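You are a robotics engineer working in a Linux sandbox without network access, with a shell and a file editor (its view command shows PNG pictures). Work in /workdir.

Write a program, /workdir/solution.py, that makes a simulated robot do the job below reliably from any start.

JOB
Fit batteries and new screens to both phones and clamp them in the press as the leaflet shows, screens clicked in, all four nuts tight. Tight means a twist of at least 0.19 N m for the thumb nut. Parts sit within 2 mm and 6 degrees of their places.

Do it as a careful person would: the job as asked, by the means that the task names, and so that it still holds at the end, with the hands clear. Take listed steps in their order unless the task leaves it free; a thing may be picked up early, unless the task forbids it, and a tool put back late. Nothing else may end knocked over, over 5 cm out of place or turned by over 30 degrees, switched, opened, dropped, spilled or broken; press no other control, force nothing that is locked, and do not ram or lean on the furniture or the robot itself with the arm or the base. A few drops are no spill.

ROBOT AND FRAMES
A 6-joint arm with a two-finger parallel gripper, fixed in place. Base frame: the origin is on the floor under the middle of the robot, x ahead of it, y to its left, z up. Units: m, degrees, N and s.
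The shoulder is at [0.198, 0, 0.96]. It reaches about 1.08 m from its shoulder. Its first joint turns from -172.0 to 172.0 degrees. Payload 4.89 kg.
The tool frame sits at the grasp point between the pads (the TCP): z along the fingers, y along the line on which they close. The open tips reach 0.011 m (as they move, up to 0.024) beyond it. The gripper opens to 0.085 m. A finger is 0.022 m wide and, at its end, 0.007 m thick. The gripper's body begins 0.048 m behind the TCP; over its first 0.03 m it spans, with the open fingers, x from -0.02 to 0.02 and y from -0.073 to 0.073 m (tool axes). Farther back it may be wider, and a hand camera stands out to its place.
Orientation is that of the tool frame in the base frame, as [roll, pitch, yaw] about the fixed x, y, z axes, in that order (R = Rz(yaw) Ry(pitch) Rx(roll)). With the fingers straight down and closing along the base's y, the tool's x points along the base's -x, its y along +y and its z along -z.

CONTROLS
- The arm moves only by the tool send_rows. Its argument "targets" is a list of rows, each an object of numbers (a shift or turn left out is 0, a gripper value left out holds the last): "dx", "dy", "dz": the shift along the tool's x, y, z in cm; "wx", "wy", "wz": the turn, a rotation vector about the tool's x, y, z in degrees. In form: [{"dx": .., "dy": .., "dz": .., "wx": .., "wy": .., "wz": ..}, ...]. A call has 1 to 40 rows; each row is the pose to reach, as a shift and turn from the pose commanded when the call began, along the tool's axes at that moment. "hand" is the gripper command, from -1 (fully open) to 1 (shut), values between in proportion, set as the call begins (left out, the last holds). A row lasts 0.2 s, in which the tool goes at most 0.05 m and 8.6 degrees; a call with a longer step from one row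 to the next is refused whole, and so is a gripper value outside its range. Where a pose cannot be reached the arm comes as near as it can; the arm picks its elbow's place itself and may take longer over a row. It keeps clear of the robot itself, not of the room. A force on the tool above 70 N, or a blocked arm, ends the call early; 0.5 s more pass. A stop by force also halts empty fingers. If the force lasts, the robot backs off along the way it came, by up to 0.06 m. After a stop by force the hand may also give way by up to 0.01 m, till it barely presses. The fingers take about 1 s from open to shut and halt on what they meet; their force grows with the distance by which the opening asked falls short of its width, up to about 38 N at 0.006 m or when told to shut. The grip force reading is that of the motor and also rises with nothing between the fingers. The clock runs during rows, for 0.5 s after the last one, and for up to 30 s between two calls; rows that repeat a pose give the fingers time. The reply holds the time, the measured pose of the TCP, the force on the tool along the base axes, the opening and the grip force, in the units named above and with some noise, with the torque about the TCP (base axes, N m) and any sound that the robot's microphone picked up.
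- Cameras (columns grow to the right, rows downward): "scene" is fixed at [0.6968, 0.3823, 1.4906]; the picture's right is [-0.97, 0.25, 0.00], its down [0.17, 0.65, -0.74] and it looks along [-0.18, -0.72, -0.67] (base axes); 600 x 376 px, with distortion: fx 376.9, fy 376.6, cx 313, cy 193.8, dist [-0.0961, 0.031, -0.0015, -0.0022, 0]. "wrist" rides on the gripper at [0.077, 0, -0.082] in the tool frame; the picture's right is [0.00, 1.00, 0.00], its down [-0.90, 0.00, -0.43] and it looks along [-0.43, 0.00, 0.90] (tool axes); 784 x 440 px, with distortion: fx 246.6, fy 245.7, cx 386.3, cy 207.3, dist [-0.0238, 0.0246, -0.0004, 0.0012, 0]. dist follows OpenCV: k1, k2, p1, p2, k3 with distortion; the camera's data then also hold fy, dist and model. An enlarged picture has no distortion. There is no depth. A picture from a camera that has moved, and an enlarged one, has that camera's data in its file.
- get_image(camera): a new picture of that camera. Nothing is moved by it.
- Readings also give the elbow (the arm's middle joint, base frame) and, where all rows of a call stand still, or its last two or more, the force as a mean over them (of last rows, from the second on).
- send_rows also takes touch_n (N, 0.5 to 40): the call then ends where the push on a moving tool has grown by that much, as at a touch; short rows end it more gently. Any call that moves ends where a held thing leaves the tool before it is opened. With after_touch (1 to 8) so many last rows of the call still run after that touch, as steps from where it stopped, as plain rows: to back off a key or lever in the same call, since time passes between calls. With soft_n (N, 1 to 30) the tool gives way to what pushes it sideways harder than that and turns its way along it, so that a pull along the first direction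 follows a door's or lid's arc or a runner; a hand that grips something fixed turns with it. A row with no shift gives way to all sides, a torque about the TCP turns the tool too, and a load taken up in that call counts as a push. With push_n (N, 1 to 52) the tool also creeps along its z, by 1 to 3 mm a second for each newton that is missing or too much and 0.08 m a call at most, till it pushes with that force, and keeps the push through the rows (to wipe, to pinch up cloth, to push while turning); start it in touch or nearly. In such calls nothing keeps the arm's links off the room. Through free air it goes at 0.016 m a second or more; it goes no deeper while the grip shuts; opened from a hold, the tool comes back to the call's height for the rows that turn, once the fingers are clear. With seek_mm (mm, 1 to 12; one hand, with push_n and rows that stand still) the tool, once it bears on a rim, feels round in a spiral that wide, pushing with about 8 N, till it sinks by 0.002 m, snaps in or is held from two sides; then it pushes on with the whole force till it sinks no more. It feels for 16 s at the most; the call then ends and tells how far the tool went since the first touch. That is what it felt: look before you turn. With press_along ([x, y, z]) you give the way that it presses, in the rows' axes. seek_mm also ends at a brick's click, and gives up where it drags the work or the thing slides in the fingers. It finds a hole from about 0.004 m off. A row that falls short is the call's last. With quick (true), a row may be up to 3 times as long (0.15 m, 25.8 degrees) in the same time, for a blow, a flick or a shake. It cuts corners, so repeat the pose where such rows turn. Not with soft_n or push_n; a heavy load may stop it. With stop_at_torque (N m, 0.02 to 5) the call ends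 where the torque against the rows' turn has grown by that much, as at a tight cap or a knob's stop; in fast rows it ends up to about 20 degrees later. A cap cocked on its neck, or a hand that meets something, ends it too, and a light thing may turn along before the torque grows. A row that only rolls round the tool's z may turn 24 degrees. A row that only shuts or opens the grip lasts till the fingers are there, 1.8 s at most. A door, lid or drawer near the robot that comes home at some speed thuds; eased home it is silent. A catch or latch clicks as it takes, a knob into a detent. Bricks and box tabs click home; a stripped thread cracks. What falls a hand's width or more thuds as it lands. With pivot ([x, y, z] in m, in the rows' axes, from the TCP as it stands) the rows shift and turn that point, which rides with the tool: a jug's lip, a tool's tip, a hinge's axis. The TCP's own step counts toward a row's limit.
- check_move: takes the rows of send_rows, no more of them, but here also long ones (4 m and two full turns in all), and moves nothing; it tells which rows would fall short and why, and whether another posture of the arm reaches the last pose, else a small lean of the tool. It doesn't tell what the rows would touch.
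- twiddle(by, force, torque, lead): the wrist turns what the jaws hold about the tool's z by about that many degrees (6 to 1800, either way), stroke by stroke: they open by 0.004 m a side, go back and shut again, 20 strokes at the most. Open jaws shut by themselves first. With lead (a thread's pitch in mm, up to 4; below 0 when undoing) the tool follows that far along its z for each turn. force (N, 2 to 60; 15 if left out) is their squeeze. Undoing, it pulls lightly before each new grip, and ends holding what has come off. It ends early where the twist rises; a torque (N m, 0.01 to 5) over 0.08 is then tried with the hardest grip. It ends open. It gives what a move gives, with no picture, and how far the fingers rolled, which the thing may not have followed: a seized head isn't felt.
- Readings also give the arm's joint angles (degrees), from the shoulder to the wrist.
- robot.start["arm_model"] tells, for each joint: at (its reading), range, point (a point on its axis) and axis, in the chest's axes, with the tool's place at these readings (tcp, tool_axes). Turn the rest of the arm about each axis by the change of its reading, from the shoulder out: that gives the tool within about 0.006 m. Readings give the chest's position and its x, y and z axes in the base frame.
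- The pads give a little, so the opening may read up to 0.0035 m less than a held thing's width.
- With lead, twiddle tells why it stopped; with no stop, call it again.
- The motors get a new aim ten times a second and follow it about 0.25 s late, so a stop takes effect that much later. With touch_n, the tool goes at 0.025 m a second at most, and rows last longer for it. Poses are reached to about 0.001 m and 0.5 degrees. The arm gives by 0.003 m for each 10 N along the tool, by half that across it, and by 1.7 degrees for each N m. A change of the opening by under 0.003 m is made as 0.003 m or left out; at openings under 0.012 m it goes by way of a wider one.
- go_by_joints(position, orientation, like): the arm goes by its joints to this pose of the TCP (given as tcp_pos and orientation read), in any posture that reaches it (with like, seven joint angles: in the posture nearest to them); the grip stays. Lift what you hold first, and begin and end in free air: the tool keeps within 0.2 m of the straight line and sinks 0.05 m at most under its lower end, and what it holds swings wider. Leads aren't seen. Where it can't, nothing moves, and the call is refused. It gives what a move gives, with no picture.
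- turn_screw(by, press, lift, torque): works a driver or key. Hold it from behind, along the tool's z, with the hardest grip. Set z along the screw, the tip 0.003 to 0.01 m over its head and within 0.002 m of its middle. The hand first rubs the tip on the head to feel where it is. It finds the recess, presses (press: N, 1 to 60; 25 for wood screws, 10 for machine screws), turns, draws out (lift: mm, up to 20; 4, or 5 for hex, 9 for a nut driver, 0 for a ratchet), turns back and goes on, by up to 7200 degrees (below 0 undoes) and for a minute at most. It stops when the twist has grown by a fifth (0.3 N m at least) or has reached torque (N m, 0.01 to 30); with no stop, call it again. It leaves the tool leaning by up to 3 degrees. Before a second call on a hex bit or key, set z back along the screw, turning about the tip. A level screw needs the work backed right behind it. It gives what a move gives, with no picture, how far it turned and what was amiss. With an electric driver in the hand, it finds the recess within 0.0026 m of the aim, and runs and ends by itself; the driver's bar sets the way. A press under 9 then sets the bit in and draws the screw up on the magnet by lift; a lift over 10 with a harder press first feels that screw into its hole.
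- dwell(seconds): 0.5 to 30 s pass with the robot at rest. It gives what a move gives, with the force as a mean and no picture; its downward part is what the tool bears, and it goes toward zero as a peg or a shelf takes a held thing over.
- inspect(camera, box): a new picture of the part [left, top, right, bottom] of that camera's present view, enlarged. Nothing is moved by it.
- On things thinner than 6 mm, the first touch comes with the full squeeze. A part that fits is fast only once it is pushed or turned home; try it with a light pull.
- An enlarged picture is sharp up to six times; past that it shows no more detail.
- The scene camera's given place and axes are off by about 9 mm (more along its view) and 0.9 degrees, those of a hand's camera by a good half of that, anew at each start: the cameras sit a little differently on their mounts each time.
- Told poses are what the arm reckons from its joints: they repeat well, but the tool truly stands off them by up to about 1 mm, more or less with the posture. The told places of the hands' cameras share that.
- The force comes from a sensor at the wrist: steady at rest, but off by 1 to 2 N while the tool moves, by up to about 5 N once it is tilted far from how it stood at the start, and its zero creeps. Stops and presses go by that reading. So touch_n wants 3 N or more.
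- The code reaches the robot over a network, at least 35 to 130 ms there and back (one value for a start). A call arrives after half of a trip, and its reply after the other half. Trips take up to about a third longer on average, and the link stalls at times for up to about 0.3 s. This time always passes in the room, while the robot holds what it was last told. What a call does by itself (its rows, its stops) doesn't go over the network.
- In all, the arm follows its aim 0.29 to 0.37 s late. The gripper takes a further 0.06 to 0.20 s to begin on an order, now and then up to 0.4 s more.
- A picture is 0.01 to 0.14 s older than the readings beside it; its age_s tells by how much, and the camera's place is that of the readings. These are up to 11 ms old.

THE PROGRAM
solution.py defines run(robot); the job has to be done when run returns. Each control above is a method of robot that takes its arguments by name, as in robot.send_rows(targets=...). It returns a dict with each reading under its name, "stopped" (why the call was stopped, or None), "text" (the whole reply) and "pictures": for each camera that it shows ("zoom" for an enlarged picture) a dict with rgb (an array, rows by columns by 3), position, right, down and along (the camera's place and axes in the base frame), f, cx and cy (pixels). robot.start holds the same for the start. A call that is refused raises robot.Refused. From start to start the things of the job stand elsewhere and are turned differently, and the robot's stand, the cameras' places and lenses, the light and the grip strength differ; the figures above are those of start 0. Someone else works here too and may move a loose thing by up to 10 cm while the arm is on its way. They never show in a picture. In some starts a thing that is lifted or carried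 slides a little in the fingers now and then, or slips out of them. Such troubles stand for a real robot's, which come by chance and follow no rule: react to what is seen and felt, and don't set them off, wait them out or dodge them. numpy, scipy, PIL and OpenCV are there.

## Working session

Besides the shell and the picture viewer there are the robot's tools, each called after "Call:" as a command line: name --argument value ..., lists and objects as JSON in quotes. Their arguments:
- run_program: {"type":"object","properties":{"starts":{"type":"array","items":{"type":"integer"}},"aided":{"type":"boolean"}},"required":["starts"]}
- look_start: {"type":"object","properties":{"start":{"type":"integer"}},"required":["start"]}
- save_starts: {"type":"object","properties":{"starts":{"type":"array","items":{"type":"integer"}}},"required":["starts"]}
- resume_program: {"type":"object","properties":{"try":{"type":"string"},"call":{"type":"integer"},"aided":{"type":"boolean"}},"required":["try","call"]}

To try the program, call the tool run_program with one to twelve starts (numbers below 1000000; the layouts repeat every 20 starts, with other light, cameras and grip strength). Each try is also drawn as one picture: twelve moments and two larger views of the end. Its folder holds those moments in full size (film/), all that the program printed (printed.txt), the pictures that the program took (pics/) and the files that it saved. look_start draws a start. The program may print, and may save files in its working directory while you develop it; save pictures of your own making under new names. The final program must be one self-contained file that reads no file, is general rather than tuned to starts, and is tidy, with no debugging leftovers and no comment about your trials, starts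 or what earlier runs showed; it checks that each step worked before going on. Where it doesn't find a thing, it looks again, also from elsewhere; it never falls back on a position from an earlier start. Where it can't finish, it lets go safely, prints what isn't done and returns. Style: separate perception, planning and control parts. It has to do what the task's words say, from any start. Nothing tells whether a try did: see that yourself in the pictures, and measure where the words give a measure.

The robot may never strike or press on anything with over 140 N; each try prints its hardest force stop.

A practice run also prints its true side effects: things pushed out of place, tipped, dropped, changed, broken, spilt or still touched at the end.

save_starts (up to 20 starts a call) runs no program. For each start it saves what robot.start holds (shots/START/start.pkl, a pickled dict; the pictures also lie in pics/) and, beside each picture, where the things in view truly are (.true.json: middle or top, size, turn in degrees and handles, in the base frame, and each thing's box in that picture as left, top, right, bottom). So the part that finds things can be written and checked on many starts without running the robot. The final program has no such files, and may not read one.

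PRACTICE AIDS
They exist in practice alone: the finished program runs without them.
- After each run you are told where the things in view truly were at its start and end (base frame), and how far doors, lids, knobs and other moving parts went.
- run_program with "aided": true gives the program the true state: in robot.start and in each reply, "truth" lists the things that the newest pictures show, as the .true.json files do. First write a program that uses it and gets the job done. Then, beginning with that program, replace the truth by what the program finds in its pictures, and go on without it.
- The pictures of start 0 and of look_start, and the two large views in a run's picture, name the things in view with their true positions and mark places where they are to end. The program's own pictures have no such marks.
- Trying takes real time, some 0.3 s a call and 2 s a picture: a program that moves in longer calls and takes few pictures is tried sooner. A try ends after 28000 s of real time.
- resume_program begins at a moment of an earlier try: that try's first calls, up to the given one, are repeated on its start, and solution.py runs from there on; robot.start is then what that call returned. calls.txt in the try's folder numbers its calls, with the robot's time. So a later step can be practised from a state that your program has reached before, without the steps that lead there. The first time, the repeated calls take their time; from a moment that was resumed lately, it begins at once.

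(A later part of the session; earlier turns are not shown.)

```bash
cd /workdir && cat src/d_planning.py
```

```text
# ======================================================================================
# Planning
# ======================================================================================

class Reach:
    """Tells from the lengths of the arm's links which tool poses it can take with its elbow still bent."""
    MARGIN = 14.0

    def __init__(self, start):
        model = start["arm_model"]
        points, axes = 1000 * np.array(model["point"]), np.array(model["axis"])
        self.hub = 1000 * np.array(start["chest position"]) + points[0]
        self.sideways = (points[5] - points[0]) @ axes[1]
        self.stretch = sum(length(np.cross(points[b] - points[a], axes[1])) for a, b in ((1, 3), (3, 4)))
        self.wrist = abs((points[6] - points[5]) @ axes[5])
        self.hand = abs((1000 * np.array(model["tcp"]) - points[5]) @ axes[6])

    def allows(self, pose):
        wrist = pose.p - self.hand * pose.R[:, 2] - self.hub
        bearing = np.arctan2(wrist[1], wrist[0]) - np.arcsin(self.sideways / max(length(wrist[:2]), 200.0))
        normal = np.array([-np.sin(bearing), np.cos(bearing), 0])
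        forearm_end = wrist - self.wrist * unit(np.cross(pose.R[:, 2], normal))
        return length(np.cross(forearm_end, normal)) < self.stretch - self.MARGIN


class Solid:
    """A convex obstacle: a box in the frame `pose`, which one more plane may cut."""

    def __init__(self, pose, xs, ys, zs, cut=None):
        self.frame, self.corners = pose.inverse(), pose @ box_corners(xs, ys, zs)
        self.normals = np.r_[np.eye(3), -np.eye(3), [cut] if cut else np.zeros((0, 3))]
        self.limits = np.array([max(xs), max(ys), max(zs), -min(xs), -min(ys), -min(zs)] + [0] * bool(cut))

    @staticmethod
    def of(part, pose):
        x, y, z = part.corners()[-1]
        return Solid(pose, (-x, x), (-y, y), (0, z))

    def distances(self, points):
        return ((self.frame @ points) @ self.normals.T - self.limits).max(axis=1)


def clearance(tool, spheres, solids):
    """The least distance of the solids from spheres (rows of x, y, z and radius) in the tool's frame."""
    centres = tool @ spheres[:, :3]
    return min((solid.distances(centres) - spheres[:, 3]).min() for solid in solids)


def overhang(tool, spheres):
    """How far spheres in the tool's frame reach under the TCP."""
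    return (spheres[:, 3] - spheres[:, :3] @ tool.R[2]).max()


NO_LOAD = np.zeros((0, 3))


def whole_hand(gap, load=NO_LOAD):
    """Spheres for the hand with its fingers and the points of what it holds."""
    return np.r_[hand_spheres(gap), np.pad(np.r_[finger_points(gap), load], ((0, 0), (0, 1)))]


class Bench:
    """What is known of the things on the bench."""
    FAR = 2000.0

    def __init__(self, press):
        self.press, self.leaflet = press, None
        self.loose = []         # sightings of parts that are still to be fitted
        self.done = []          # steps

    @property
    def heading(self):
        """The tool's heading for work at the press."""
        return self.press.yaw + 270

    def seat(self, step):
        return self.press @ Pose(step.place)

    def fingertips_at(self, point, swing=0.0):
        """The upright tool pose with the shut fingertips at a point of the press's frame."""
        return self.press @ Pose(np.add(point, (0, 0, tip_reach(0))), pointing_down(270 + swing))

    def is_loose(self, seen):
        """Whether a sighting is of something else than a part that is fitted, or drawn on the leaflet."""
        offsets = [self.seat(step).p - seen.pose.p for step in self.done if seen.part in SHAPES[step.part]]
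        drawn = min(solid.distances(seen.pose.p[None])[0] for solid in self.tall_solids()) < -12
        return not drawn and all(length(offset[:2]) > 0.3 * seen.part.size[0] for offset in offsets)

    def is_stray(self, seen):
        """Whether a sighting is of a loose part that has not been seen there before."""
        return self.is_loose(seen) and not any(seen.is_at(other) for other in self.loose if other.is_sure)

    def offset(self, step, seen):
        """The level shift that would bring a part to its place; None unless it lies nearly there."""
        miss = self.seat(step).inverse() @ seen.pose
        aligned = miss.tilt < 10 and (abs(miss.yaw) < 6 or not step.part.symmetry)
        nearly = seen.part is step.part and aligned and length(miss.p[:2]) < 6 and abs(miss.p[2]) < 8
        return (self.seat(step).p - seen.pose.p) * (1, 1, 0) if nearly else None

    def note(self, sightings):
        self.loose = distinct(self.loose + [seen for seen in sightings if self.is_loose(seen)])

    def forget(self, seen):
        self.loose = [other for other in self.loose if not seen.is_at(other)]

    def low_solids(self):
        """The press, and the parts on and beside it."""
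        x, y = PRESS_SIZE[0] / 2, PRESS_SIZE[1] / 2
        solids = [Solid(self.press, (-x, x), (-y, y), (MAT_LEVEL, 0))]
        solids += [Solid(self.press @ Pose((*stud, 0)), (-3, 3), (-3, 3), (0, STUD_HEIGHT)) for stud in STUDS]
        solids += [Solid(self.press @ Pose((bay, 0, 0)), np.multiply(xs, side), np.multiply(ys, end), zs)
                   for bay, side, end, (xs, ys, zs) in product(BAYS, (-1, 1), (-1, 1), GUIDES)]
        solids += [Solid.of(step.part, self.seat(step)) for step in self.done]
        return solids + [Solid.of(seen.part, seen.pose) for seen in self.loose if seen.is_sure]

    def tall_solids(self):
        """The walls, the next workplace and the leaflet."""
        far, slope = self.FAR, np.radians(LEAFLET_SLOPE)
        solids = [Solid(self.press, (BENCH_END, far), (-far, far), (-far, far)),
                  Solid(self.press, (-far, far), (BENCH_BACK, far), (-far, far)),
                  Solid(self.press, (-far, NEIGHBOUR[0]), (NEIGHBOUR[1], far), (-far, 250))]
        if self.leaflet is not None:
            solids.append(Solid(self.leaflet, (-LEAFLET_WIDTH / 2 - 3, LEAFLET_WIDTH / 2 + 3), (-3, 300),
                                (-40, LEAFLET_HEIGHT * np.sin(slope) + 5), cut=(0, -np.sin(slope), np.cos(slope))))
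        return solids


class Relief:
    """The height of everything round a part, apart from the part itself."""
    CELL, RADIUS = 1.0, 260.0

    def __init__(self, bench, seen, view):
        self.frame, solids = bench.press.inverse(), bench.low_solids()
        self.corner = (self.frame @ seen.pose.p - self.RADIUS) * (1, 1, 0)
        rows, columns = np.indices((int(2 * self.RADIUS / self.CELL),) * 2)
        own = seen.pose @ seen.part.corners()
        levels = ground_levels(view, bench.press, self.corner + self.CELL * np.dstack([columns, rows, 0 * rows]),
                               [own] + [solid.corners for solid in solids])
        self.heights = np.maximum(levels + bench.press.p[2], min(bench.press.p[2] + MAT_LEVEL, own[:, 2].min()))
        for solid in solids:
            covered = cv2.fillConvexPoly(np.zeros(rows.shape, np.uint8), cv2.convexHull(self.cells(solid.corners)), 1) > 0
            self.heights[covered] = np.maximum(self.heights[covered], solid.corners[:, 2].max())

    def cells(self, points):
        return ((self.frame @ points - self.corner)[:, :2] / self.CELL).round().astype(np.int32)

    def depths(self, points):
        """How far each point lies under the surface."""
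        columns, rows = self.cells(points).clip(0, len(self.heights) - 1).T
        return self.heights[rows, columns] - points[:, 2]


@dataclass
class Grasp:
    tool: Pose
    part: Pose          # with its x axis along the line on which the fingers close
    opening: float
    lean: float         # of the tool against the part
    way_in: np.ndarray  # the last stretch of the approach, from where the fingertips are still over the part


class Planner:
    """Chooses where the tool goes: within reach, and clear of the press, the leaflet and the surroundings."""
    LEEWAY = 1.0                # how far the relief may be wrong
    OVERTURN = (55, -35)        # leans that are a quarter turn apart, with the camera still off the bench

    def __init__(self, reach, camera, bench):
        self.reach, self.camera, self.bench = reach, camera, bench
        self.failed = []        # tool poses of grasps that came to nothing

    def failures_at(self, seen):
        return sum(length((tool.p - seen.pose.p)[:2]) < seen.part.size[1] / 2 + 15 for tool in self.failed)

    def viewpoint(self, target, distance, swing, lean, slant):
        """A tool pose from which the camera sees the target: as asked for, or else as nearly so as can be."""
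        tall, low, hand = self.bench.tall_solids(), self.bench.low_solids(), whole_hand(FULL_GAP)
        changes = product(range(-90, 91, 15), range(-45, 41, 5))
        for more_swing, more_lean in sorted(changes, key=lambda change: abs(change[0]) + 5 * abs(change[1])):
            tool = self.camera.stand_to_see(target, self.bench.heading + swing + more_swing, lean + more_lean, slant, distance)
            sight = np.linspace(target, (tool @ self.camera.mount).p, 12)[1:]
            if (abs(swing + more_swing) <= 90 and self.reach.allows(tool) and clearance(tool, hand, tall + low) > 12
                    and min(solid.distances(sight).min() for solid in tall) > 5):
                return tool
        return None

    def grasp(self, seen, relief, overturn=False):
        """The best way to take a part, or to take it so that it can be given a quarter turn; None if there is none."""
        part, (width, extent, height) = seen.part, seen.part.size
        swings = range(-180, 180, 15) if part.symmetry == 0 else (0,) if part.is_slab else (0, 180)
        attitudes = product(swings, self.OVERTURN if overturn else range(-30, 31, 5))
        if overturn and part is LYING_NUT:
            attitudes = zip(swings, self.OVERTURN)
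        elif part is WASHER and seen.pose.tilt > 5:
            attitudes = product(swings, range(-60, 61, 10))
        shifts = np.linspace(-1, 1, 9) * min(extent / 2 - 10, 52) if part.is_slab else (0, -3, 3, -6, 6)
        options = []
        for (swing, lean), shift, spare in product(attitudes, shifts, (12, 7, 4)):
            R = pointing_down(270 + swing, lean)
            tips = turn("z", swing) @ (0, shift, height / 2) + R[:, 2] * (height / 2 - part.tips)
            tool = seen.pose @ Pose(tips - R[:, 2] * tip_reach(width), R)
            facing = seen.pose @ Pose.level((0, 0, 0), 0 if part.symmetry else swing)
            off_heading = abs(wrap(tool.yaw - self.bench.heading))
            cost = 0.02 * off_heading + 0.15 * (abs(lean) + tool.tilt) + 12 * abs(shift) / extent + 0.25 * (12 - spare)
            if off_heading < 125:
                options.append((cost, Grasp(tool, facing, width + spare, lean, np.zeros(3))))
        best, least, solids = None, np.inf, (self.bench.low_solids(), self.bench.tall_solids())
        for cost, grasp in sorted(options, key=lambda option: option[0]):
            if cost >= least:
                break
            cost += self.fit_grasp(grasp, seen, relief, *solids)
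            if cost < least:
                best, least = grasp, cost
        return best

    def fit_grasp(self, grasp, seen, relief, low, tall):
        """Raise a grasp until the fingers are free; return what is to be said against it, as a cost."""
        (width, _, height), across = seen.part.size, grasp.tool.R[:, 1]
        up = unit((0, 0, 1) - across * across[2])
        sweep = np.concatenate([finger_points(gap) for gap in (grasp.opening + 2, width + 3, width)])
        sweep[:, 0] *= 1.1
        lift = 0.0
        for _ in range(2):
            lift += max(0.0, relief.depths(grasp.tool.shifted(lift * up) @ sweep).max() - self.LEEWAY) / up[2]
        tool = grasp.tool = grasp.tool.shifted(lift * up)
        along, _, depth = tool.inverse() @ (seen.pose @ (0, 0, height / 2))
        if depth - tip_reach(width) > 0.05 * height or (abs(along) > 9 and not seen.part.is_slab):
            return np.inf
        if not (self.reach.allows(tool) and self.reach.allows(tool.raised(90))):
            return np.inf
        near = clearance(tool, hand_spheres(grasp.opening), low)
        far = clearance(tool, whole_hand(grasp.opening), tall)
        if min(near, far) < 2:
            return np.inf
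        grasp.way_in = up * (((seen.pose @ seen.part.edges.points) @ up).max() - ((tool @ sweep) @ up).min() + 4)
        tried = sum(length((tool.inverse() @ failed).twist()) < 9 for failed in self.failed)
        return 0.8 * lift + 0.5 * max(0, 6 - near) + 0.7 * max(0, 15 - far) + 10 * tried

    def drag(self, seen, relief):
        """The shift that is likely to free a slab for the fingers."""
        pose, (width, extent, _) = seen.pose, seen.part.size
        if pose.tilt > 4:
            return -14 * unit(pose.R[:, 2] * (1, 1, 0))
        underside = pose @ patch((3 - width / 2, width / 2 - 3), (3 - extent / 2, extent / 2 - 3), 0, 24)
        beside = pose @ np.concatenate([patch((side * (width / 2 + 3), side * (width / 2 + 14)), (-25, 25), 0, 8)
                                        for side in (-1, 1)])

        def is_free(shift):
            on_bench = (self.bench.press.inverse() @ (pose.p + shift))[1] > BENCH_FRONT + 60
            return on_bench and relief.depths(underside + shift).max() < 2.5

        directions = [turn("z", self.bench.press.yaw + angle)[:, 0] for angle in range(0, 360, 15)]
        shifts = [shift for direction in directions for shift in takewhile(is_free, np.outer(range(4, 170, 4), direction))]
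        return min(shifts, key=lambda shift: np.mean(relief.depths(beside + shift) > 2.5) + 0.001 * length(shift), default=None)

    def parking(self, load, lean):
        """A tool pose with this lean that holds a load (points in the tool's frame) just over free mat."""
        solids, best, most = self.bench.low_solids(), None, 3.0
        room = np.r_[hand_spheres(60), np.pad(load, ((0, 0), (0, 1)), constant_values=18)]
        for x, swing in product((0, -40, 40, -80, 80), (-90, 90)):
            tool = Pose(R=pointing_down(self.bench.heading + swing, lean))
            tool = tool.shifted(self.bench.press @ (x, -165, 0) - tool @ load.mean(axis=0))
            tool = tool.at_height(self.bench.press.p[2] + MAT_LEVEL + 5 + overhang(tool, whole_hand(SHUT, load)))
            free = min(clearance(tool, room, solids), 25) - 0.02 * abs(x)
            if self.reach.allows(tool) and free > most:
                best, most = tool, free
        return best

    def travel_height(self, tool, load=NO_LOAD):
        """The height at which the hand and its load pass over all that is on the press."""
        nuts_on = any(step.part is NUT for step in self.bench.done)
        return self.bench.press.p[2] + (56 if nuts_on else 44) + overhang(tool, whole_hand(SHUT, load))

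    def route(self, start, goal, load=NO_LOAD):
        """Poses that lead from start to goal, over the press and round the front of the leaflet."""
        bench, height = self.bench, max(self.travel_height(pose, load) for pose in (start, goal))

        def way_out(pose):
            poses = [pose.at_height(max(pose.p[2], height))]
            if bench.leaflet is not None:
                depth = (bench.leaflet.inverse() @ pose.p)[1] + 70 - 0.55 * (poses[0].p[2] - height)
                if depth > 0:
                    poses.append(poses[0].shifted(-depth * bench.leaflet.R[:, 1]))
            return poses

        if length((goal.p - start.p)[:2]) < 6 and length((start.inverse() @ goal).twist()[3:]) < 6:
            return [goal]
        out, back = way_out(start), way_out(goal)[::-1]
        if abs(wrap(start.yaw - bench.heading) - wrap(goal.yaw - bench.heading)) > 140:
            out.append(Pose((out[-1].p + back[0].p) / 2, pointing_down(bench.heading)))
        return without_repeats([start] + out + back + [goal])

    def low_route(self, start, goal, gap, load):
        """A route that stays low until the hand or its load meets with something."""
        hand, solids = whole_hand(gap, load), self.bench.low_solids() + self.bench.tall_solids()
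        poses = [start.at_height(max(start.p[2], self.bench.press.p[2] + 13 + overhang(start, hand)))]
        for corner in self.route(start, goal, load):
            way = [Pose(point, start.R) for point in np.linspace(poses[-1].p, corner.at_height(poses[-1].p[2]).p, 50)]
            free = list(takewhile(lambda pose: clearance(pose, hand, solids) > 5, way))
            poses += free[-1:]
            if len(free) < len(way):
                break
        return without_repeats([start] + poses + self.route(poses[-1], goal, load))


def without_repeats(poses):
    """The poses that follow the first, less those that repeat the one before."""
    return [b for a, b in zip(poses, poses[1:]) if length((a.inverse() @ b).twist()) > 0.5]
```

```bash
cd /workdir && cat src/c_perception.py
```

```text
# ======================================================================================
# Perception
# ======================================================================================

def picture_pose(picture):
    axes = np.stack([picture["right"], picture["down"], picture["along"]], axis=1)
    u, _, vt = np.linalg.svd(axes)
    return Pose(1000 * np.array(picture["position"]), u @ vt)


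def sample(image, pixels):
    """The image's values at an array of (column, row) places with at least two dimensions."""
    return cv2.remap(image, pixels.astype(np.float32), None, cv2.INTER_LINEAR, borderMode=cv2.BORDER_REPLICATE)


class View:
    """An undistorted picture and the camera that took it.

    `error` is what the told camera data lack: a twist of the mount, a shift of the picture's
    centre and a change of the focal length, the last two in hundredths of the focal length.
    """

    def __init__(self, picture, error=np.zeros(9), tool=None, gap=FULL_GAP):
        self.picture, self.tool = picture, tool
        self.rgb = picture["rgb"].astype(np.float32)
        self.told = picture_pose(picture)
        self.correct(error)
        self.clear = np.zeros(self.rgb.shape[:2], np.uint8)
        self.clear[2:-2, 2:-2] = 1
        if tool is not None:
            self.clear = self.without([tool @ hull for hull in finger_hulls(gap)])

    def correct(self, error):
        f = self.picture["f"]
        self.pose = self.told @ Pose.from_twist(error)
        self.centre = np.array([self.picture["cx"], self.picture["cy"]]) - 0.5 + f * error[6:8] / 100
        self.f = f * (1 + error[8] / 100)

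    def project(self, points):
        seen = (points - self.pose.p) @ self.pose.R
        return self.centre + self.f * seen[..., :2] / np.maximum(seen[..., 2:], 1.0)

    def on_level(self, pixels, z):
        """Where the rays through these pixels meet the level z."""
        rays = np.c_[(pixels - self.centre) / self.f, np.ones(len(pixels))] @ self.pose.R.T
        return self.pose.p + rays * ((z - self.pose.p[2]) / np.minimum(rays[:, 2:], -0.05))

    def scale_at(self, point):
        """Pixels for each millimetre."""
        return self.f / max(1.0, (point - self.pose.p) @ self.pose.R[:, 2])

    def without(self, hulls):
        """The mask of the clear pixels that these convex bodies don't cover."""
        mask = self.clear.copy()
        for hull in hulls:
            cv2.fillConvexPoly(mask, cv2.convexHull(self.project(hull).round().clip(-1e4, 1e4).astype(np.int32)), 0)
        return mask

    def shows(self, pixels, mask=None):
        places = pixels.astype(np.float32).reshape(-1, pixels.shape[-2], 2)
        return cv2.remap(self.clear if mask is None else mask, places, None, cv2.INTER_NEAREST).reshape(pixels.shape[:-1]) > 0

    def colours(self, points):
        """The colours at those of the points that are in sight."""
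        pixels = self.project(points)
        return sample(self.rgb, pixels[None])[0][self.shows(pixels)]


class Matches:
    """The edges of a picture that lie within `reach` millimetres of a shape's edges."""
    STEP, BLUR, FAINTEST = 0.33, 1.0, 1.2

    def __init__(self, view, edges, pose, reach):
        top, normals = pose @ edges.points, edges.normals @ pose.R.T
        pixels = view.project(top)
        along = view.project(top + 0.1 * np.cross(pose.R[:, 2], normals)) - pixels
        along /= np.linalg.norm(along, axis=1, keepdims=True) + 1e-9
        across = along[:, ::-1] * (1, -1)
        across *= np.sign(np.sum((view.project(top + 0.1 * normals) - pixels) * across, axis=1, keepdims=True))
        feet = edges.points - np.outer(edges.walls, (0, 0, 1))
        wall = np.maximum(0, np.sum((view.project(pose @ feet) - pixels) * across, axis=1))
        self.scale = view.scale_at(pose.p)
        reach = max(1.5, reach * self.scale)

        offsets = np.arange(-reach - 2, min(wall.max(), 60) + reach + 2, self.STEP)
        lines = pixels[:, None] + across[:, None] * offsets[:, None]
        profiles = [sample(view.rgb, lines + k * along[:, None]) for k in (-2, -1, 0, 1, 2)]
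        slope = gaussian_filter1d(np.mean(profiles, axis=0), self.BLUR / self.STEP, axis=1, order=1) / self.STEP
        skew = gaussian_filter1d(np.tensordot([-0.2, -0.1, 0, 0.1, 0.2], profiles, 1), self.BLUR / self.STEP, axis=1)
        strength = np.where(edges.tints.any(axis=1, keepdims=True),
                            -np.einsum("nsc,nc->ns", slope, edges.tints), np.sqrt(np.mean(slope ** 2, axis=2)))
        miss = np.minimum(abs(offsets), abs(offsets - wall[:, None]))
        peak = (strength >= np.roll(strength, 1, axis=1)) & (strength > np.roll(strength, -1, axis=1))
        peak &= (strength > self.FAINTEST) & (miss <= reach) & view.shows(lines)
        peak &= np.linalg.norm(skew, axis=2) < 0.5 * np.linalg.norm(slope, axis=2)
        merit = peak * np.sqrt(abs(strength)) * np.exp(-(miss / reach) ** 2)
        rows, best = np.arange(len(top)), merit.argmax(axis=1).clip(1, len(offsets) - 2)
        before, at, after = (strength[rows, best + k] for k in (-1, 0, 1))
        offset = offsets[best] + self.STEP * (before - after) / (2 * np.minimum(before - 2 * at + after, -1e-6))

        self.in_sight = view.shows(pixels + 2 * across) & view.shows(pixels - 2 * across)
        self.found = found = self.in_sight & (merit[rows, best] > 0)
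        on_foot = abs(offset - wall) < abs(offset)
        self.view, self.across = view, across[found]
        self.points = np.where(on_foot[:, None], feet, edges.points)[found]
        self.pixels = (pixels + across * offset[:, None])[found]
        self.weights = np.sqrt(at[found] / (at[found] + 5.0))

    def misses(self, pose):
        """By how many pixels the shape at this pose misses each edge."""
        return np.sum((self.view.project(pose @ self.points) - self.pixels) * self.across, axis=1)

    def agreement(self, pose):
        """The share of the shape's edges in sight that the picture confirms."""
        confirmed = np.sum(abs(self.misses(pose)) < max(0.8, 0.35 * self.scale))
        return confirmed / max(self.in_sight.sum(), 0.5 * len(self.in_sight))


def fit(views, edges, guess, doubt, reaches=(4.0, 2.0, 1.0, 0.5)):
    """The pose that lays the edges on the pictures best, and how well the pictures agree.

    `doubt` is the spread of the guess: three shifts and three turns in the shape's own axes.
    """
    doubt, twist = np.array(doubt, float), np.zeros(6)
    for reach in reaches:
        matches = [Matches(view, edges, guess @ Pose.from_twist(twist), reach) for view in views]
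        weights = np.concatenate([match.weights / max(0.4, 0.25 * reach * match.scale) for match in matches])

        def residuals(x):
            pose = guess @ Pose.from_twist(x)
            return np.r_[softened(np.concatenate([match.misses(pose) for match in matches]) * weights), x / doubt]

        twist = least_squares(residuals, twist, method="lm", xtol=1e-4, ftol=1e-4).x
    pose = guess @ Pose.from_twist(twist)
    return pose, float(np.mean([match.agreement(pose) for match in matches]))


def softened(misses):
    """Residuals whose squares grow only linearly for outliers."""
    return misses / np.sqrt(np.hypot(1, misses))


class EdgeMap:
    """A picture laid flat on the level z round a point, as edge strengths in eight directions."""
    DIRECTIONS = 8

    def __init__(self, view, centre, radius, cell):
        self.cell, count = cell, int(radius / cell)
        self.corner = np.array(centre, float) - (count * cell, count * cell, 0)
        rows, columns = np.mgrid[:2 * count + 1, :2 * count + 1]
        pixels = view.project(self.corner + cell * np.dstack([columns, rows, 0 * rows]))
        flat = sample(cv2.GaussianBlur(view.rgb, (0, 0), max(0.5, 0.5 * cell * view.scale_at(centre))), pixels)
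        self.clear = view.shows(pixels)
        dx, dy = (cv2.Sobel(np.sqrt(flat + 10), cv2.CV_32F, *order) / 8 for order in ((1, 0), (0, 1)))
        xx, yy, xy = np.mean(dx * dx, axis=2), np.mean(dy * dy, axis=2), np.mean(dx * dy, axis=2)
        size, double_angle = np.hypot(xx - yy, 2 * xy) ** 0.5, np.arctan2(2 * xy, xx - yy)
        strength = size ** 2 / (size ** 2 + 0.2 ** 2) * (cv2.erode(self.clear.astype(np.uint8), None) > 0)
        self.layers = []
        for direction in range(self.DIRECTIONS):
            layer = strength * np.maximum(0, np.cos(double_angle - 2 * np.pi * direction / self.DIRECTIONS)) ** 2
            self.layers.append((255 * (0.5 * layer + 0.5 * cv2.dilate(layer, None))).astype(np.uint8))

    def candidates(self, edges, yaws, count):
        """The level poses (at the map's height) where the edges find most support, best first."""
        pick = np.linspace(0, len(edges.points) - 1, min(72, len(edges.points))).astype(int)
        points, normals = edges.points[pick] / self.cell, edges.normals[pick]
        pad = int(np.linalg.norm(points[:, :2], axis=1).max()) + 2
        layers, size = [np.pad(layer, pad).astype(np.uint16) for layer in self.layers], len(self.clear)
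        best, best_yaw = np.zeros((size, size), np.uint16), np.zeros((size, size))
        for yaw in yaws:
            shifts = (points @ turn("z", yaw).T).round().astype(int) + pad
            angles = np.degrees(np.arctan2(normals[:, 1], normals[:, 0])) + yaw
            total = np.zeros_like(best)
            for (x, y, _), direction in zip(shifts, np.round(angles / 180 * self.DIRECTIONS).astype(int)):
                total += layers[direction % self.DIRECTIONS][y:y + size, x:x + size]
            best_yaw[total > best] = yaw
            best = np.maximum(best, total)
        rows, columns = np.nonzero((best == cv2.dilate(best, np.ones((7, 7)))) & self.clear & (best > 50 * len(pick)))
        order = np.argsort(-best[rows, columns].astype(int))[:count]
        return [Pose.level(self.corner + self.cell * np.array([x, y, 0]), best_yaw[y, x])
                for y, x in zip(rows[order], columns[order])]


class Camera:
    """The wrist camera."""

    def __init__(self, robot, arm):
        self.robot, self.arm = robot, arm
        self.full = robot.start["pictures"]["wrist"]
        self.told_mount = arm.pose.inverse() @ picture_pose(self.full)
        self.error = np.zeros(9)

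    @property
    def mount(self):
        return self.told_mount @ Pose.from_twist(self.error)

    def stand_to_see(self, target, heading, lean, slant, distance):
        """The tool pose from which the line of sight to a point is `slant` off the tool's axis."""
        R = pointing_down(heading, lean)
        return Pose(target - R @ (self.mount.p + turn("y", -slant) @ (0, 0, distance)), R)

    def shoot(self, points=None):
        """Take a picture, enlarged so that it just holds the points."""
        size = np.array(self.full["rgb"].shape[1::-1], float)
        low, high = np.zeros(2), size
        if points is not None:
            seen = (self.arm.pose @ self.mount).inverse() @ points
            pixels = (self.full["cx"], self.full["cy"]) + self.full["f"] * seen[:, :2] / np.maximum(seen[:, 2:], 1.0)
            low, high = pixels.min(axis=0).clip(0, size), pixels.max(axis=0).clip(0, size)
            half = size / 2 * np.clip(((high - low) / size).max(), 1 / 6, 1)
            middle = ((low + high) / 2).clip(half, size - half)
            low, high = np.maximum(middle - half, 0), np.minimum(middle + half, size)
        picture = self.robot.inspect(camera="wrist", box=[*map(float, low), *map(float, high)])["pictures"]["zoom"]
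        return View(picture, self.error, picture_pose(picture) @ self.told_mount.inverse(), self.arm.gap)

    def calibrate(self, matches, guess):
        """Find the camera's error from the labels' edges in several views; return the pose of the press.

        The height of the press is taken from the guess, since upright views cannot tell it from the camera's.
        """
        doubt = np.array([10, 10, 10, 2, 2, 2, 0.5, 0.5, 0.5])

        def press(x):
            return guess @ Pose.level((x[9], x[10], 0), x[11])

        def residuals(x):
            for match in matches:
                match.view.correct(x[:9])
            misses = np.concatenate([match.misses(press(x)) for match in matches]) / 0.5
            return np.r_[softened(misses), x[:9] / doubt]

        x = least_squares(residuals, np.r_[self.error, np.zeros(3)], method="lm").x
        self.error = x[:9]
        return press(x)


def find_mat(robot):
    """The middle of the green work mat, from the scene camera; None if it shows none."""
    height, width = robot.start["pictures"]["scene"]["rgb"].shape[:2]
    view = View(robot.inspect(camera="scene", box=[0, 0, width, height])["pictures"]["zoom"])
    red, green, blue = cv2.split(view.rgb)
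    rows, columns = np.nonzero((green > 1.2 * red) & (green > 1.1 * blue) & (green > 40))
    if len(rows) < 200:
        return None
    return np.median(view.on_level(np.c_[columns, rows], BENCH_HEIGHT), axis=0)


def find_press(view, near, radius):
    """The press, known by the gold and the blue label in its bays; None if the view doesn't show it."""
    for guess in EdgeMap(view, near, radius, 2.5).candidates(LABELS, range(0, 180, 4), 12):
        for half_turn in (0, 180):
            pose, agreement = fit([view], LABELS, guess @ Pose.level((0, 0, 0), half_turn),
                                  (20, 20, 20, 2, 2, 10), reaches=(6, 3, 1.5, 0.7))
            if agreement > 0.7:
                return pose
    return None


def find_leaflet(view, press):
    """The level pose of the middle of the leaflet's foot; None if the view doesn't show it."""
    xs = np.linspace(-LEAFLET_WIDTH / 2, LEAFLET_WIDTH / 2, 40)
    foot = edges_of([(x, 0, 0) for x in xs] + [(x, 2, 0) for x in xs[[0, -1] * 5]],
                    [(0, -1, 0)] * 40 + [(-1, 0, 0), (1, 0, 0)] * 5, ANY, 0.0)
    guesses = EdgeMap(view, press @ (0, 220, MAT_LEVEL), 350, 2.0).candidates(foot, press.yaw + np.arange(-45, 45, 1.5), 12)
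    fits = [fit([view], LEAFLET, guess @ Pose(R=turn("x", LEAFLET_SLOPE)), (20, 20, 20, 3, 3, 5), (20, 10, 5, 2, 1))
            for guess in guesses]
    pose, agreement = max(fits, key=lambda result: result[1], default=(None, 0))
    return Pose.level(pose.p, pose.yaw) if agreement > 0.6 else None


@dataclass(eq=False)
class Sighting:
    part: Part
    pose: Pose
    agreement: float
    view: View

    @property
    def is_sure(self):
        return self.agreement > 0.85

    def is_at(self, other):
        """Whether both sightings are of the same thing in the same place."""
        alike = any(self.part in shapes and other.part in shapes for shapes in SHAPES.values())
        return alike and length((other.pose.p - self.pose.p)[:2]) < 0.7 * self.part.size[0]


def recognise(views, part, guess, doubt, least=0.72):
    """The part near a guessed pose, or None if the pictures don't bear it out."""
    doubt = (*doubt[:5], doubt[5] if part.symmetry else 0.01)
    pose, agreement = fit(views, part.edges, guess, doubt)

    def colours_at(points):
        colours = views[0].colours(pose @ points)
        return colours if len(colours) else np.full((1, 3), np.nan)

    return Sighting(part, pose, agreement, views[0]) if agreement > least and part.test(colours_at) else None


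def on_plane(view, seen, plane):
    """The pose of a part that has been seen, given that it rests on the plane of this pose."""
    x, y, _ = plane.inverse() @ seen.pose.p
    guess = plane @ Pose.level((x, y, 0), (plane.inverse() @ seen.pose).yaw)
    doubt = (3, 3, 0.01, 0.01, 0.01, 3 if seen.part.symmetry else 0.01)
    return fit([view], seen.part.edges, guess, doubt, reaches=(1.5, 1.0))[0]


def guesses(edge_map, part, yaw, count):
    """Level poses that the part may have, best first. Of poses that are alike, the one nearest `yaw` is told."""
    yaws = yaw + np.arange(-90, 90, 3) if part.symmetry else [yaw]
    return [pose @ Pose.level((0, 0, -part.size[2]), half_turn) for pose in edge_map.candidates(part.edges, yaws, count)
            for half_turn in ((0, 180) if part.symmetry == 360 else (0,))]


def search(view, parts, centre, radius, level, yaw):
    """The parts that lie about level round a point."""
    maps = {top: EdgeMap(view, (*centre[:2], top), radius, 1.25) for top in {level + part.size[2] for part in parts}}
    found = [recognise([view], part, guess, (5, 5, 4, 2, 2, 5), least=0.55) for part in parts
             for guess in guesses(maps[level + part.size[2]], part, yaw, 8 if part.symmetry else 16)]
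    return distinct(filter(None, found))


def study(views, shapes, centre, radius, levels, yaw, wanted):
    """The `wanted` part of one of these shapes that two views show best, level or leaning; None if they show none."""
    starts = [(part, guesses(EdgeMap(views[0], (*centre[:2], level + part.size[2]), radius, 1.25), part, yaw, 8))
              for part in shapes for level in levels]
    doubt, found = (6, 6, 12, 15, 15, 8), []
    for slope in (0, 15, 30, 45):
        for part, poses in starts:
            top, directions = Pose((0, 0, part.size[2])), range(0, 360, 90 if part.symmetry else 45) if slope else [0]
            for pose, direction in product(poses[:4] if slope else poses, directions):
                leaning = Pose.from_twist(np.r_[0, 0, 0, slope * turn("z", direction)[:, 0]])
                rough = recognise(views[:1], part, pose @ top @ leaning @ top.inverse(), doubt, least=0.5)
                seen = rough and recognise(views, part, rough.pose, doubt, least=0.66)
                if seen and wanted(seen):
                    found.append(seen)
        if any(seen.agreement > 0.88 for seen in found):
            break
    best = max(found, key=lambda seen: seen.agreement - 0.001 * seen.pose.tilt - 0.002 * length(seen.pose.p - centre),
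               default=None)
    return best and straightened(views, best, yaw)


def straightened(views, seen, yaw):
    """A sighting without the slight tilt that is only noise; a round part that leans gets a level x axis."""
    part, pose = seen.part, seen.pose
    if np.radians(pose.tilt) * part.size[1] < 3.6:
        level = Pose.level(pose.p, pose.yaw if part.symmetry else yaw)
        pose = fit(views, part.edges, level, (3, 3, 3, 0.001, 0.001, 3 if part.symmetry else 0.001), (2, 1, 0.5))[0]
        pose = Pose.level(pose.p, pose.yaw)
    elif not part.symmetry:
        pose = pose @ Pose.level((0, 0, 0), np.degrees(np.arctan2(-pose.R[2, 0], pose.R[2, 1])))
    return Sighting(part, pose, seen.agreement, seen.view)


def brass_spots(view, level):
    """The places on a level where the view shows brass of about a nut's size."""
    colours = cv2.GaussianBlur(view.rgb, (0, 0), 1.0)
    brass = (excess(colours, 1, 2) > 0.33) & (excess(colours, 0, 2) > 0.3) & (excess(colours, 0, 1) < 0.22)
    _, _, stats, centres = cv2.connectedComponentsWithStats(cv2.morphologyEx(brass * view.clear, cv2.MORPH_CLOSE, None))
    spots = view.on_level(centres[1:], level)
    return [spot for spot, (_, _, width, height, area) in zip(spots, stats[1:])
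            if area > 80 * view.scale_at(spot) ** 2 and max(width, height) < 45 * view.scale_at(spot)]


def ground_levels(view, press, places, hidden):
    """The level at a grid of places in the press's frame, from the colours of the boards and their ribs.

    Places that show neither, or are covered by one of the `hidden` convex bodies, get minus infinity.
    """
    mask = cv2.erode(view.without(hidden), None, iterations=2)
    colours, levels = cv2.GaussianBlur(view.rgb, (0, 0), 1.0), np.full(places.shape[:2], -np.inf)
    for level, least_red, least_blue in ((BOARD_LEVEL, -0.1, -0.17), (RIB_LEVEL, 0.15, -0.1)):
        pixels = view.project(press @ (places + (0, 0, level)))
        seen = sample(colours, pixels)
        match = view.shows(pixels, mask) & (excess(seen, 0, 1) > least_red) & (excess(seen, 2, 1) > least_blue)
        levels[cv2.morphologyEx(match.astype(np.uint8), cv2.MORPH_OPEN, None) > 0] = level
    return levels


def distinct(sightings):
    """Of several sightings of the same thing, keep the best."""
    kept = []
    for seen in sorted(sightings, key=lambda seen: -seen.agreement):
        if not any(seen.is_at(other) for other in kept):
            kept.append(seen)
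    return kept
```

```bash
cd /workdir && cat tmp/hooks.py tmp/exp3.py tmp/ano.py tmp/ed.py; ls runs | tail -20; df -h . | tail -1
```

```text
import pickle as _pk, time as _time, traceback as _tb
np.set_printoptions(precision=2,suppress=True,linewidth=220)
_LOG=[]; _TAG=['']; _F=open('trace.txt','w'); _S=[None]; _J=[None]
def _say(*a): print(*a,file=_F,flush=True)
_STD=('clock','tcp_pos','orientation','wrist_force','ft_torque','finger_gap','grip_force','joint angles','elbow','chest position','chest axes',"joints allow a turn about the tool's z of",'mean force')
_LAST={}
def _watch(out,s,P):
    res=[]
    if P is None: return res
    tcp=Pose(1000*np.array(out['tcp_pos']),turn('xyz',out['orientation']))
    for t in out.get('truth') or []:
        c=1000*np.array(t['centre'])
        if out['grip_force']>4 and out['finger_gap']>0.005 and length(c-tcp@(0,0,20))<22 and abs(1000*t['size'][0]-1000*out['finger_gap'])<4:
            res.append(f"| {t['name'][:6]} {(tcp.inverse()@c).round(0)} t{t.get('tilt')}")
    return res
class _Spy:
    def __init__(s,r): s.r=r; s.start=r.start; s.Refused=r.Refused; s.truth=r.start.get('truth'); s.n=0; _S[0]=s; s.clock=0
    def __getattr__(s,name):
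        f=getattr(s.r,name)
        def g(**kw):
            out=f(**kw); s.n+=1
            if name=='inspect':
                s.truth=out.get('truth')
                _LOG.append(dict(tag=_TAG[0],call=s.n,camera=kw['camera'],picture={k:v for k,v in out['pictures']['zoom'].items() if k!='rgb'},truth=s.truth))
                _say(f'    #{s.n} picture {len(_LOG)-1}')
            else:
                s.clock=out['clock']
                extra=[l.replace("the force on the tool changed by as much as was asked; the commanded pose now lies on the row's line, as far along as the tool got",'touch') for l in out['text'].split('\n') if l.split(':')[0] not in _STD and not l.startswith('truth')]
                p=1000*np.array(out['tcp_pos']); P=_J[0].bench.press if _J[0] and _J[0].bench else None
                if P is not None: p=P.inverse()@p
                tr=_watch(out,s,P)
                _say(f"    #{s.n} {out['clock']} {name[:4]} {({k:(round(v,2) if isinstance(v,float) else v) for k,v in kw.items() if k!='targets'})} p{p.round(1)} F{np.array(out.get('mean force',out['wrist_force'])).round(1)} T{out['ft_torque'][2]} gap {out['finger_gap']*1000:.1f}/{out['grip_force']}",*(['!!']+extra if extra else []),*tr)
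            return out
        return g
def _fmt(x):
    P=_J[0].bench.press
    if isinstance(x,Pose): return str((P.inverse()@x).twist().round(1))
    if isinstance(x,Grasp): return f'lean {x.lean} swing {wrap(x.tool.yaw-_J[0].bench.heading):.0f} tips {(x.part.inverse()@(x.tool@(0,0,tip_reach(x.opening-12)))).round(1)} open {x.opening}'
    if isinstance(x,float): return f'{x:.2f}'
    if isinstance(x,Sighting): return f'<{x.part.name} {(P.inverse()@x.pose).twist()} {x.agreement:.2f}>'
    if isinstance(x,Part): return x.name
    if isinstance(x,Hold): return f'{x.pose.twist()[:3]} look {(x.pose.inverse()@x.look).twist()}'
    if isinstance(x,Step): return str(x)
    if isinstance(x,(list,tuple)): return '['+', '.join(_fmt(y) for y in x[:6])+']'
    if isinstance(x,(View,)) or callable(x): return '.'
    return str(x.round(1) if isinstance(x,np.ndarray) else x)
def _trace(cls,name):
    f=getattr(cls,name)
    def g(self,*a,**k):
        old=_TAG[0]; _TAG[0]=name+' '+(a[0].part.name if a and isinstance(a[0],(Sighting,Hold)) else _fmt(a[0]) if a and isinstance(a[0],(Part,Step)) else ''); tag=_TAG[0]; t=_time.time(); n=len(_LOG)
        _say(f'> {tag} #{_S[0].n}',*([_fmt(a[1]),a[2]] if name=='examine' else [_fmt(a[1])] if name in ('drag','set_down','take') else []))
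        try: out=f(self,*a,**k)
        finally: _TAG[0]=old
        if name=='examine' and len(_LOG)>n: _LOG[n].update(examine=(a[0].name,(a[1].p,a[1].R),a[2],a[3],len(_LOG)-n,out and (out.part.name,(out.pose.p,out.pose.R),out.agreement)))
        _say(f'< {tag}:',_fmt(out),f'({_time.time()-t:.0f}s)'); return out
    setattr(cls,name,g)
for _c,_ns in ((Scout,'look_for_leaflet calibrate scan examine inspect'),(Hand,'feel click drag take measure place set_down'),(Spanner,'spin nip play'),(Job,'fit_part bring free settle run_down tighten ease_off')):
    for _n in _ns.split(): _trace(_c,_n)
_shoot=Camera.shoot
def _shoot2(self,*a,**k):
    v=_shoot(self,*a,**k); _LOG[-1].update(tool=(v.tool.p,v.tool.R),gap=self.arm.gap); return v
Camera.shoot=_shoot2
_rec=recognise
def recognise(view,part,guess,*a,**k):
    out=_rec(view,part,guess,*a,**k)
    if not _TAG[0].startswith(('scan','examine')):
        _LOG[-1].setdefault('fits',[]).append((part.name,(guess.p,guess.R),out and (out.pose.p,out.pose.R),out and out.agreement))
        _say('      fit',out and ((guess.inverse()@out.pose).twist(),round(float(out.agreement),2)))
    return out
_init=Job.__init__
def _init2(self,robot): _J[0]=self; _init(self,_Spy(robot))
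Job.__init__=_init2
def _dump(job):
    b=job.bench
    _pk.dump(dict(start={k:v for k,v in job.robot.start.items() if k!='truth'},log=_LOG,error=job.camera.error,press=b and (b.press.p,b.press.R),leaflet=b and b.leaflet and (b.leaflet.p,b.leaflet.R)),open('log.pkl','wb'))
_run=run
def run(robot):
    t0=_time.time()
    try: _run(robot)
    except Exception as e:
        _say(_tb.format_exc()); print('CRASH',repr(e))
    finally:
        _dump(_J[0]); print(len(_J[0].to_do),'left; wall',round(_time.time()-t0),'latched',_J[0].arm.latched)
def _pinch(job,part,pose,gaps,press=0,lean=0,side=0,opts={},shift=0,spin=0):
    arm,hand=job.arm,job.hand; w=part.size[0]
    seen=job.scout.examine(part,pose,30,(0,),0,lambda s:True)
    if seen is None: _say('NOTE lost'); return None
    R=seen.pose.R@pointing_down(270,lean)@turn('x',side)
    corner=np.array([-11*np.sign(lean)*np.sign((R@(-np.sign(lean),0,0))[2]*-1) if lean else shift,0,tip_reach(w+gaps[0])])
    tool=Pose(seen.pose.p-R@corner,R)
    hand.go(tool.raised(15),gap=w+gaps[0]); arm.move(tool.raised(4)); arm.lower(tool.raised(-3),3.5)
    z0=arm.pose.p[2]
    if press: arm.send([arm.aim.raised(-press)]*2)
    f0=arm.force[2]; log=[]
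    for g in gaps[1:]:
        if spin and g<0: arm.send([arm.aim@Pose.level((0,0,0),spin*k/4) for k in range(1,5)],gap=w+g)
        else: arm.send([arm.aim]*3,gap=w+g,**opts)
        log.append(f"{arm.gap:.1f}/{arm.reply['grip_force']}({arm.pose.p[2]-z0:.1f}){'!' if arm.reply['stopped'] else ''}")
    arm.move(arm.aim.raised(15),step=6); ok=arm.holds
    _say(f'PINCH {part.name[:6]} dz{z0-tool.p[2]:.1f} {gaps} press {press} lean {lean} side {side} {opts} shift {shift} spin {spin} F {f0:.1f}',*log,'OK' if ok else '')
    if ok: arm.move(arm.aim.raised(-11)); hand.let_go()
    else: arm.grip(w+12)
    return seen.pose
def run(robot):
    job=Job(robot)
    try:
        job.set_up(); P=job.bench.press
        for step,spot in ((STEPS[4],(-40,-168,-14)),(STEPS[10],(60,-150,-14))):
            part=step.part; seen=job.scout.locate(step,0)
            hold=job.hand.take(seen,job.planner.grasp(seen,Relief(job.bench,seen,seen.view)),True)
            pose=P@Pose(spot); tool=pose@hold.pose.inverse(); job.hand.carry(hold,tool); job.arm.move(tool.raised(10)); job.hand.let_go()
            V=[dict(gaps=(6,-4)),dict(gaps=(6,-2),press=2),dict(gaps=(5,2,-1)),dict(gaps=(4,1,-2)),dict(gaps=(5,2,-1),press=2),dict(gaps=(4,1,-2),press=5),
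               dict(gaps=(3.5,0.5,-2.5),press=-0.8),dict(gaps=(5,2,-1),opts=dict(push_n=10))]
            if part is WASHER: V+=[dict(gaps=(5,2,-1),lean=l,press=p) for l in (-10,-30,45) for p in (0,3)]+[dict(gaps=(5,2,-1),side=4,press=2),dict(gaps=(5,2,-1),shift=8),dict(gaps=(5,2,-1),spin=30),dict(gaps=(5,2,-1),press=10)]
            for v in V: pose=_pinch(job,part,pose,**v) or pose
        job.hand.go(job.bench.fingertips_at((0,-150,40)),gap=20); job.camera.shoot(job.arm.pose@box_corners((-12,12),(-18,18),(10,26)))
    except Exception as e:
        _say(_tb.format_exc()); print('CRASH',repr(e))
    finally: _dump(job)
import sys,re,glob
lim=int(sys.argv[2]) if len(sys.argv)>2 else 14
for d in sorted(glob.glob('runs/'+sys.argv[1]+'*')):
    out=[]; cur=''; nm=0; L=open(d+'/trace.txt').read().split('\n'); call=''; nb=0; nips=[]
    for k,l in enumerate(L):
        m=re.match(r'    #(\d+)',l)
        if m: call=m.group(1)
        if l.startswith('> place'): nm=0
        if l.startswith('> fit_part'): nb=0
        if l.startswith('> '): cur=l[2:].split(' #')[0][:22]
        if l.startswith('> measure'):
            nm+=1
            if nm==2: out.append(f'#{call} PECK {cur}')
        if l.startswith('> bring'):
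            nb+=1
            if nb>1: out.append(f'#{call} again: '+[x for x in L[:k] if x.startswith('< examine')][-1].split(': ',1)[1][:75])
        if '!!' in l and not re.search(r'!! (stopped in row \d+: (touch|the torque)|heard: snap)',l): out.append(f"#{call} {cur}: {l.split(' p[')[1].split(']')[0]} {l.split('!!')[1][:50]}")
        if re.match(r'< (take|examine|inspect).*: None',l): out.append(f'#{call} '+l[2:].split(':')[0][:30]+' None')
        if re.match(r'> (drag|set_down|ease_off)',l): out.append(l[2:70])
        if l.startswith('INJECT') or l.startswith('NOTE'): out.append(f'#{call} '+l[:100])
        if re.match(r'< (click|settle).*: False',l): out.append(f'#{call} '+l[2:].split(':')[0][:40]+' False')
        if l.startswith('< nip'): nips.append(l.split(' at the ')[1][0]+str(round(float(l.split(': ')[1].split()[0]))))
        if l.startswith('< play'): nips.append('p'+l.split(': ')[1].split()[0][:-1])
        if l.startswith('< tighten'): nips.append('|')
    print('==',d[5:],open(d+'/printed.txt').read().strip().replace('\n',' | ')[-130:])
    for o in out[:lim]: print('  ',re.sub(r' +',' ',o))
    if len(out)>lim: print('   ...',len(out))
    if nips: print('   ',re.sub(r'((?:[fb]26 ){3,})',lambda m:f"{len(m.group(1))//4}x26 ",' '.join(nips)))

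def sub(f,a,b,n=1):
    f='/workdir/src/'+f; s=open(f).read(); assert s.count(a)>=1,(f,a); open(f,'w').write(s.replace(a,b) if n==0 else s.replace(a,b,n))
def block(f,start,end,new):
    f='/workdir/src/'+f; s=open(f).read(); i=s.index(start); j=s.index(end,i+1) if end else len(s); open(f,'w').write(s[:i]+new+s[j:])
021_start22
021_start23
021_start24
021_start28
021_start29
021_start30
021_start31
022_start21
022_start23
022_start24
022_start28
022_start31
023_start21
023_start23
023_start26
023_start31
024_start20
024_start24
025_start20
025_start24
/dev/vda        252G  4.0G   78G   5% /
```

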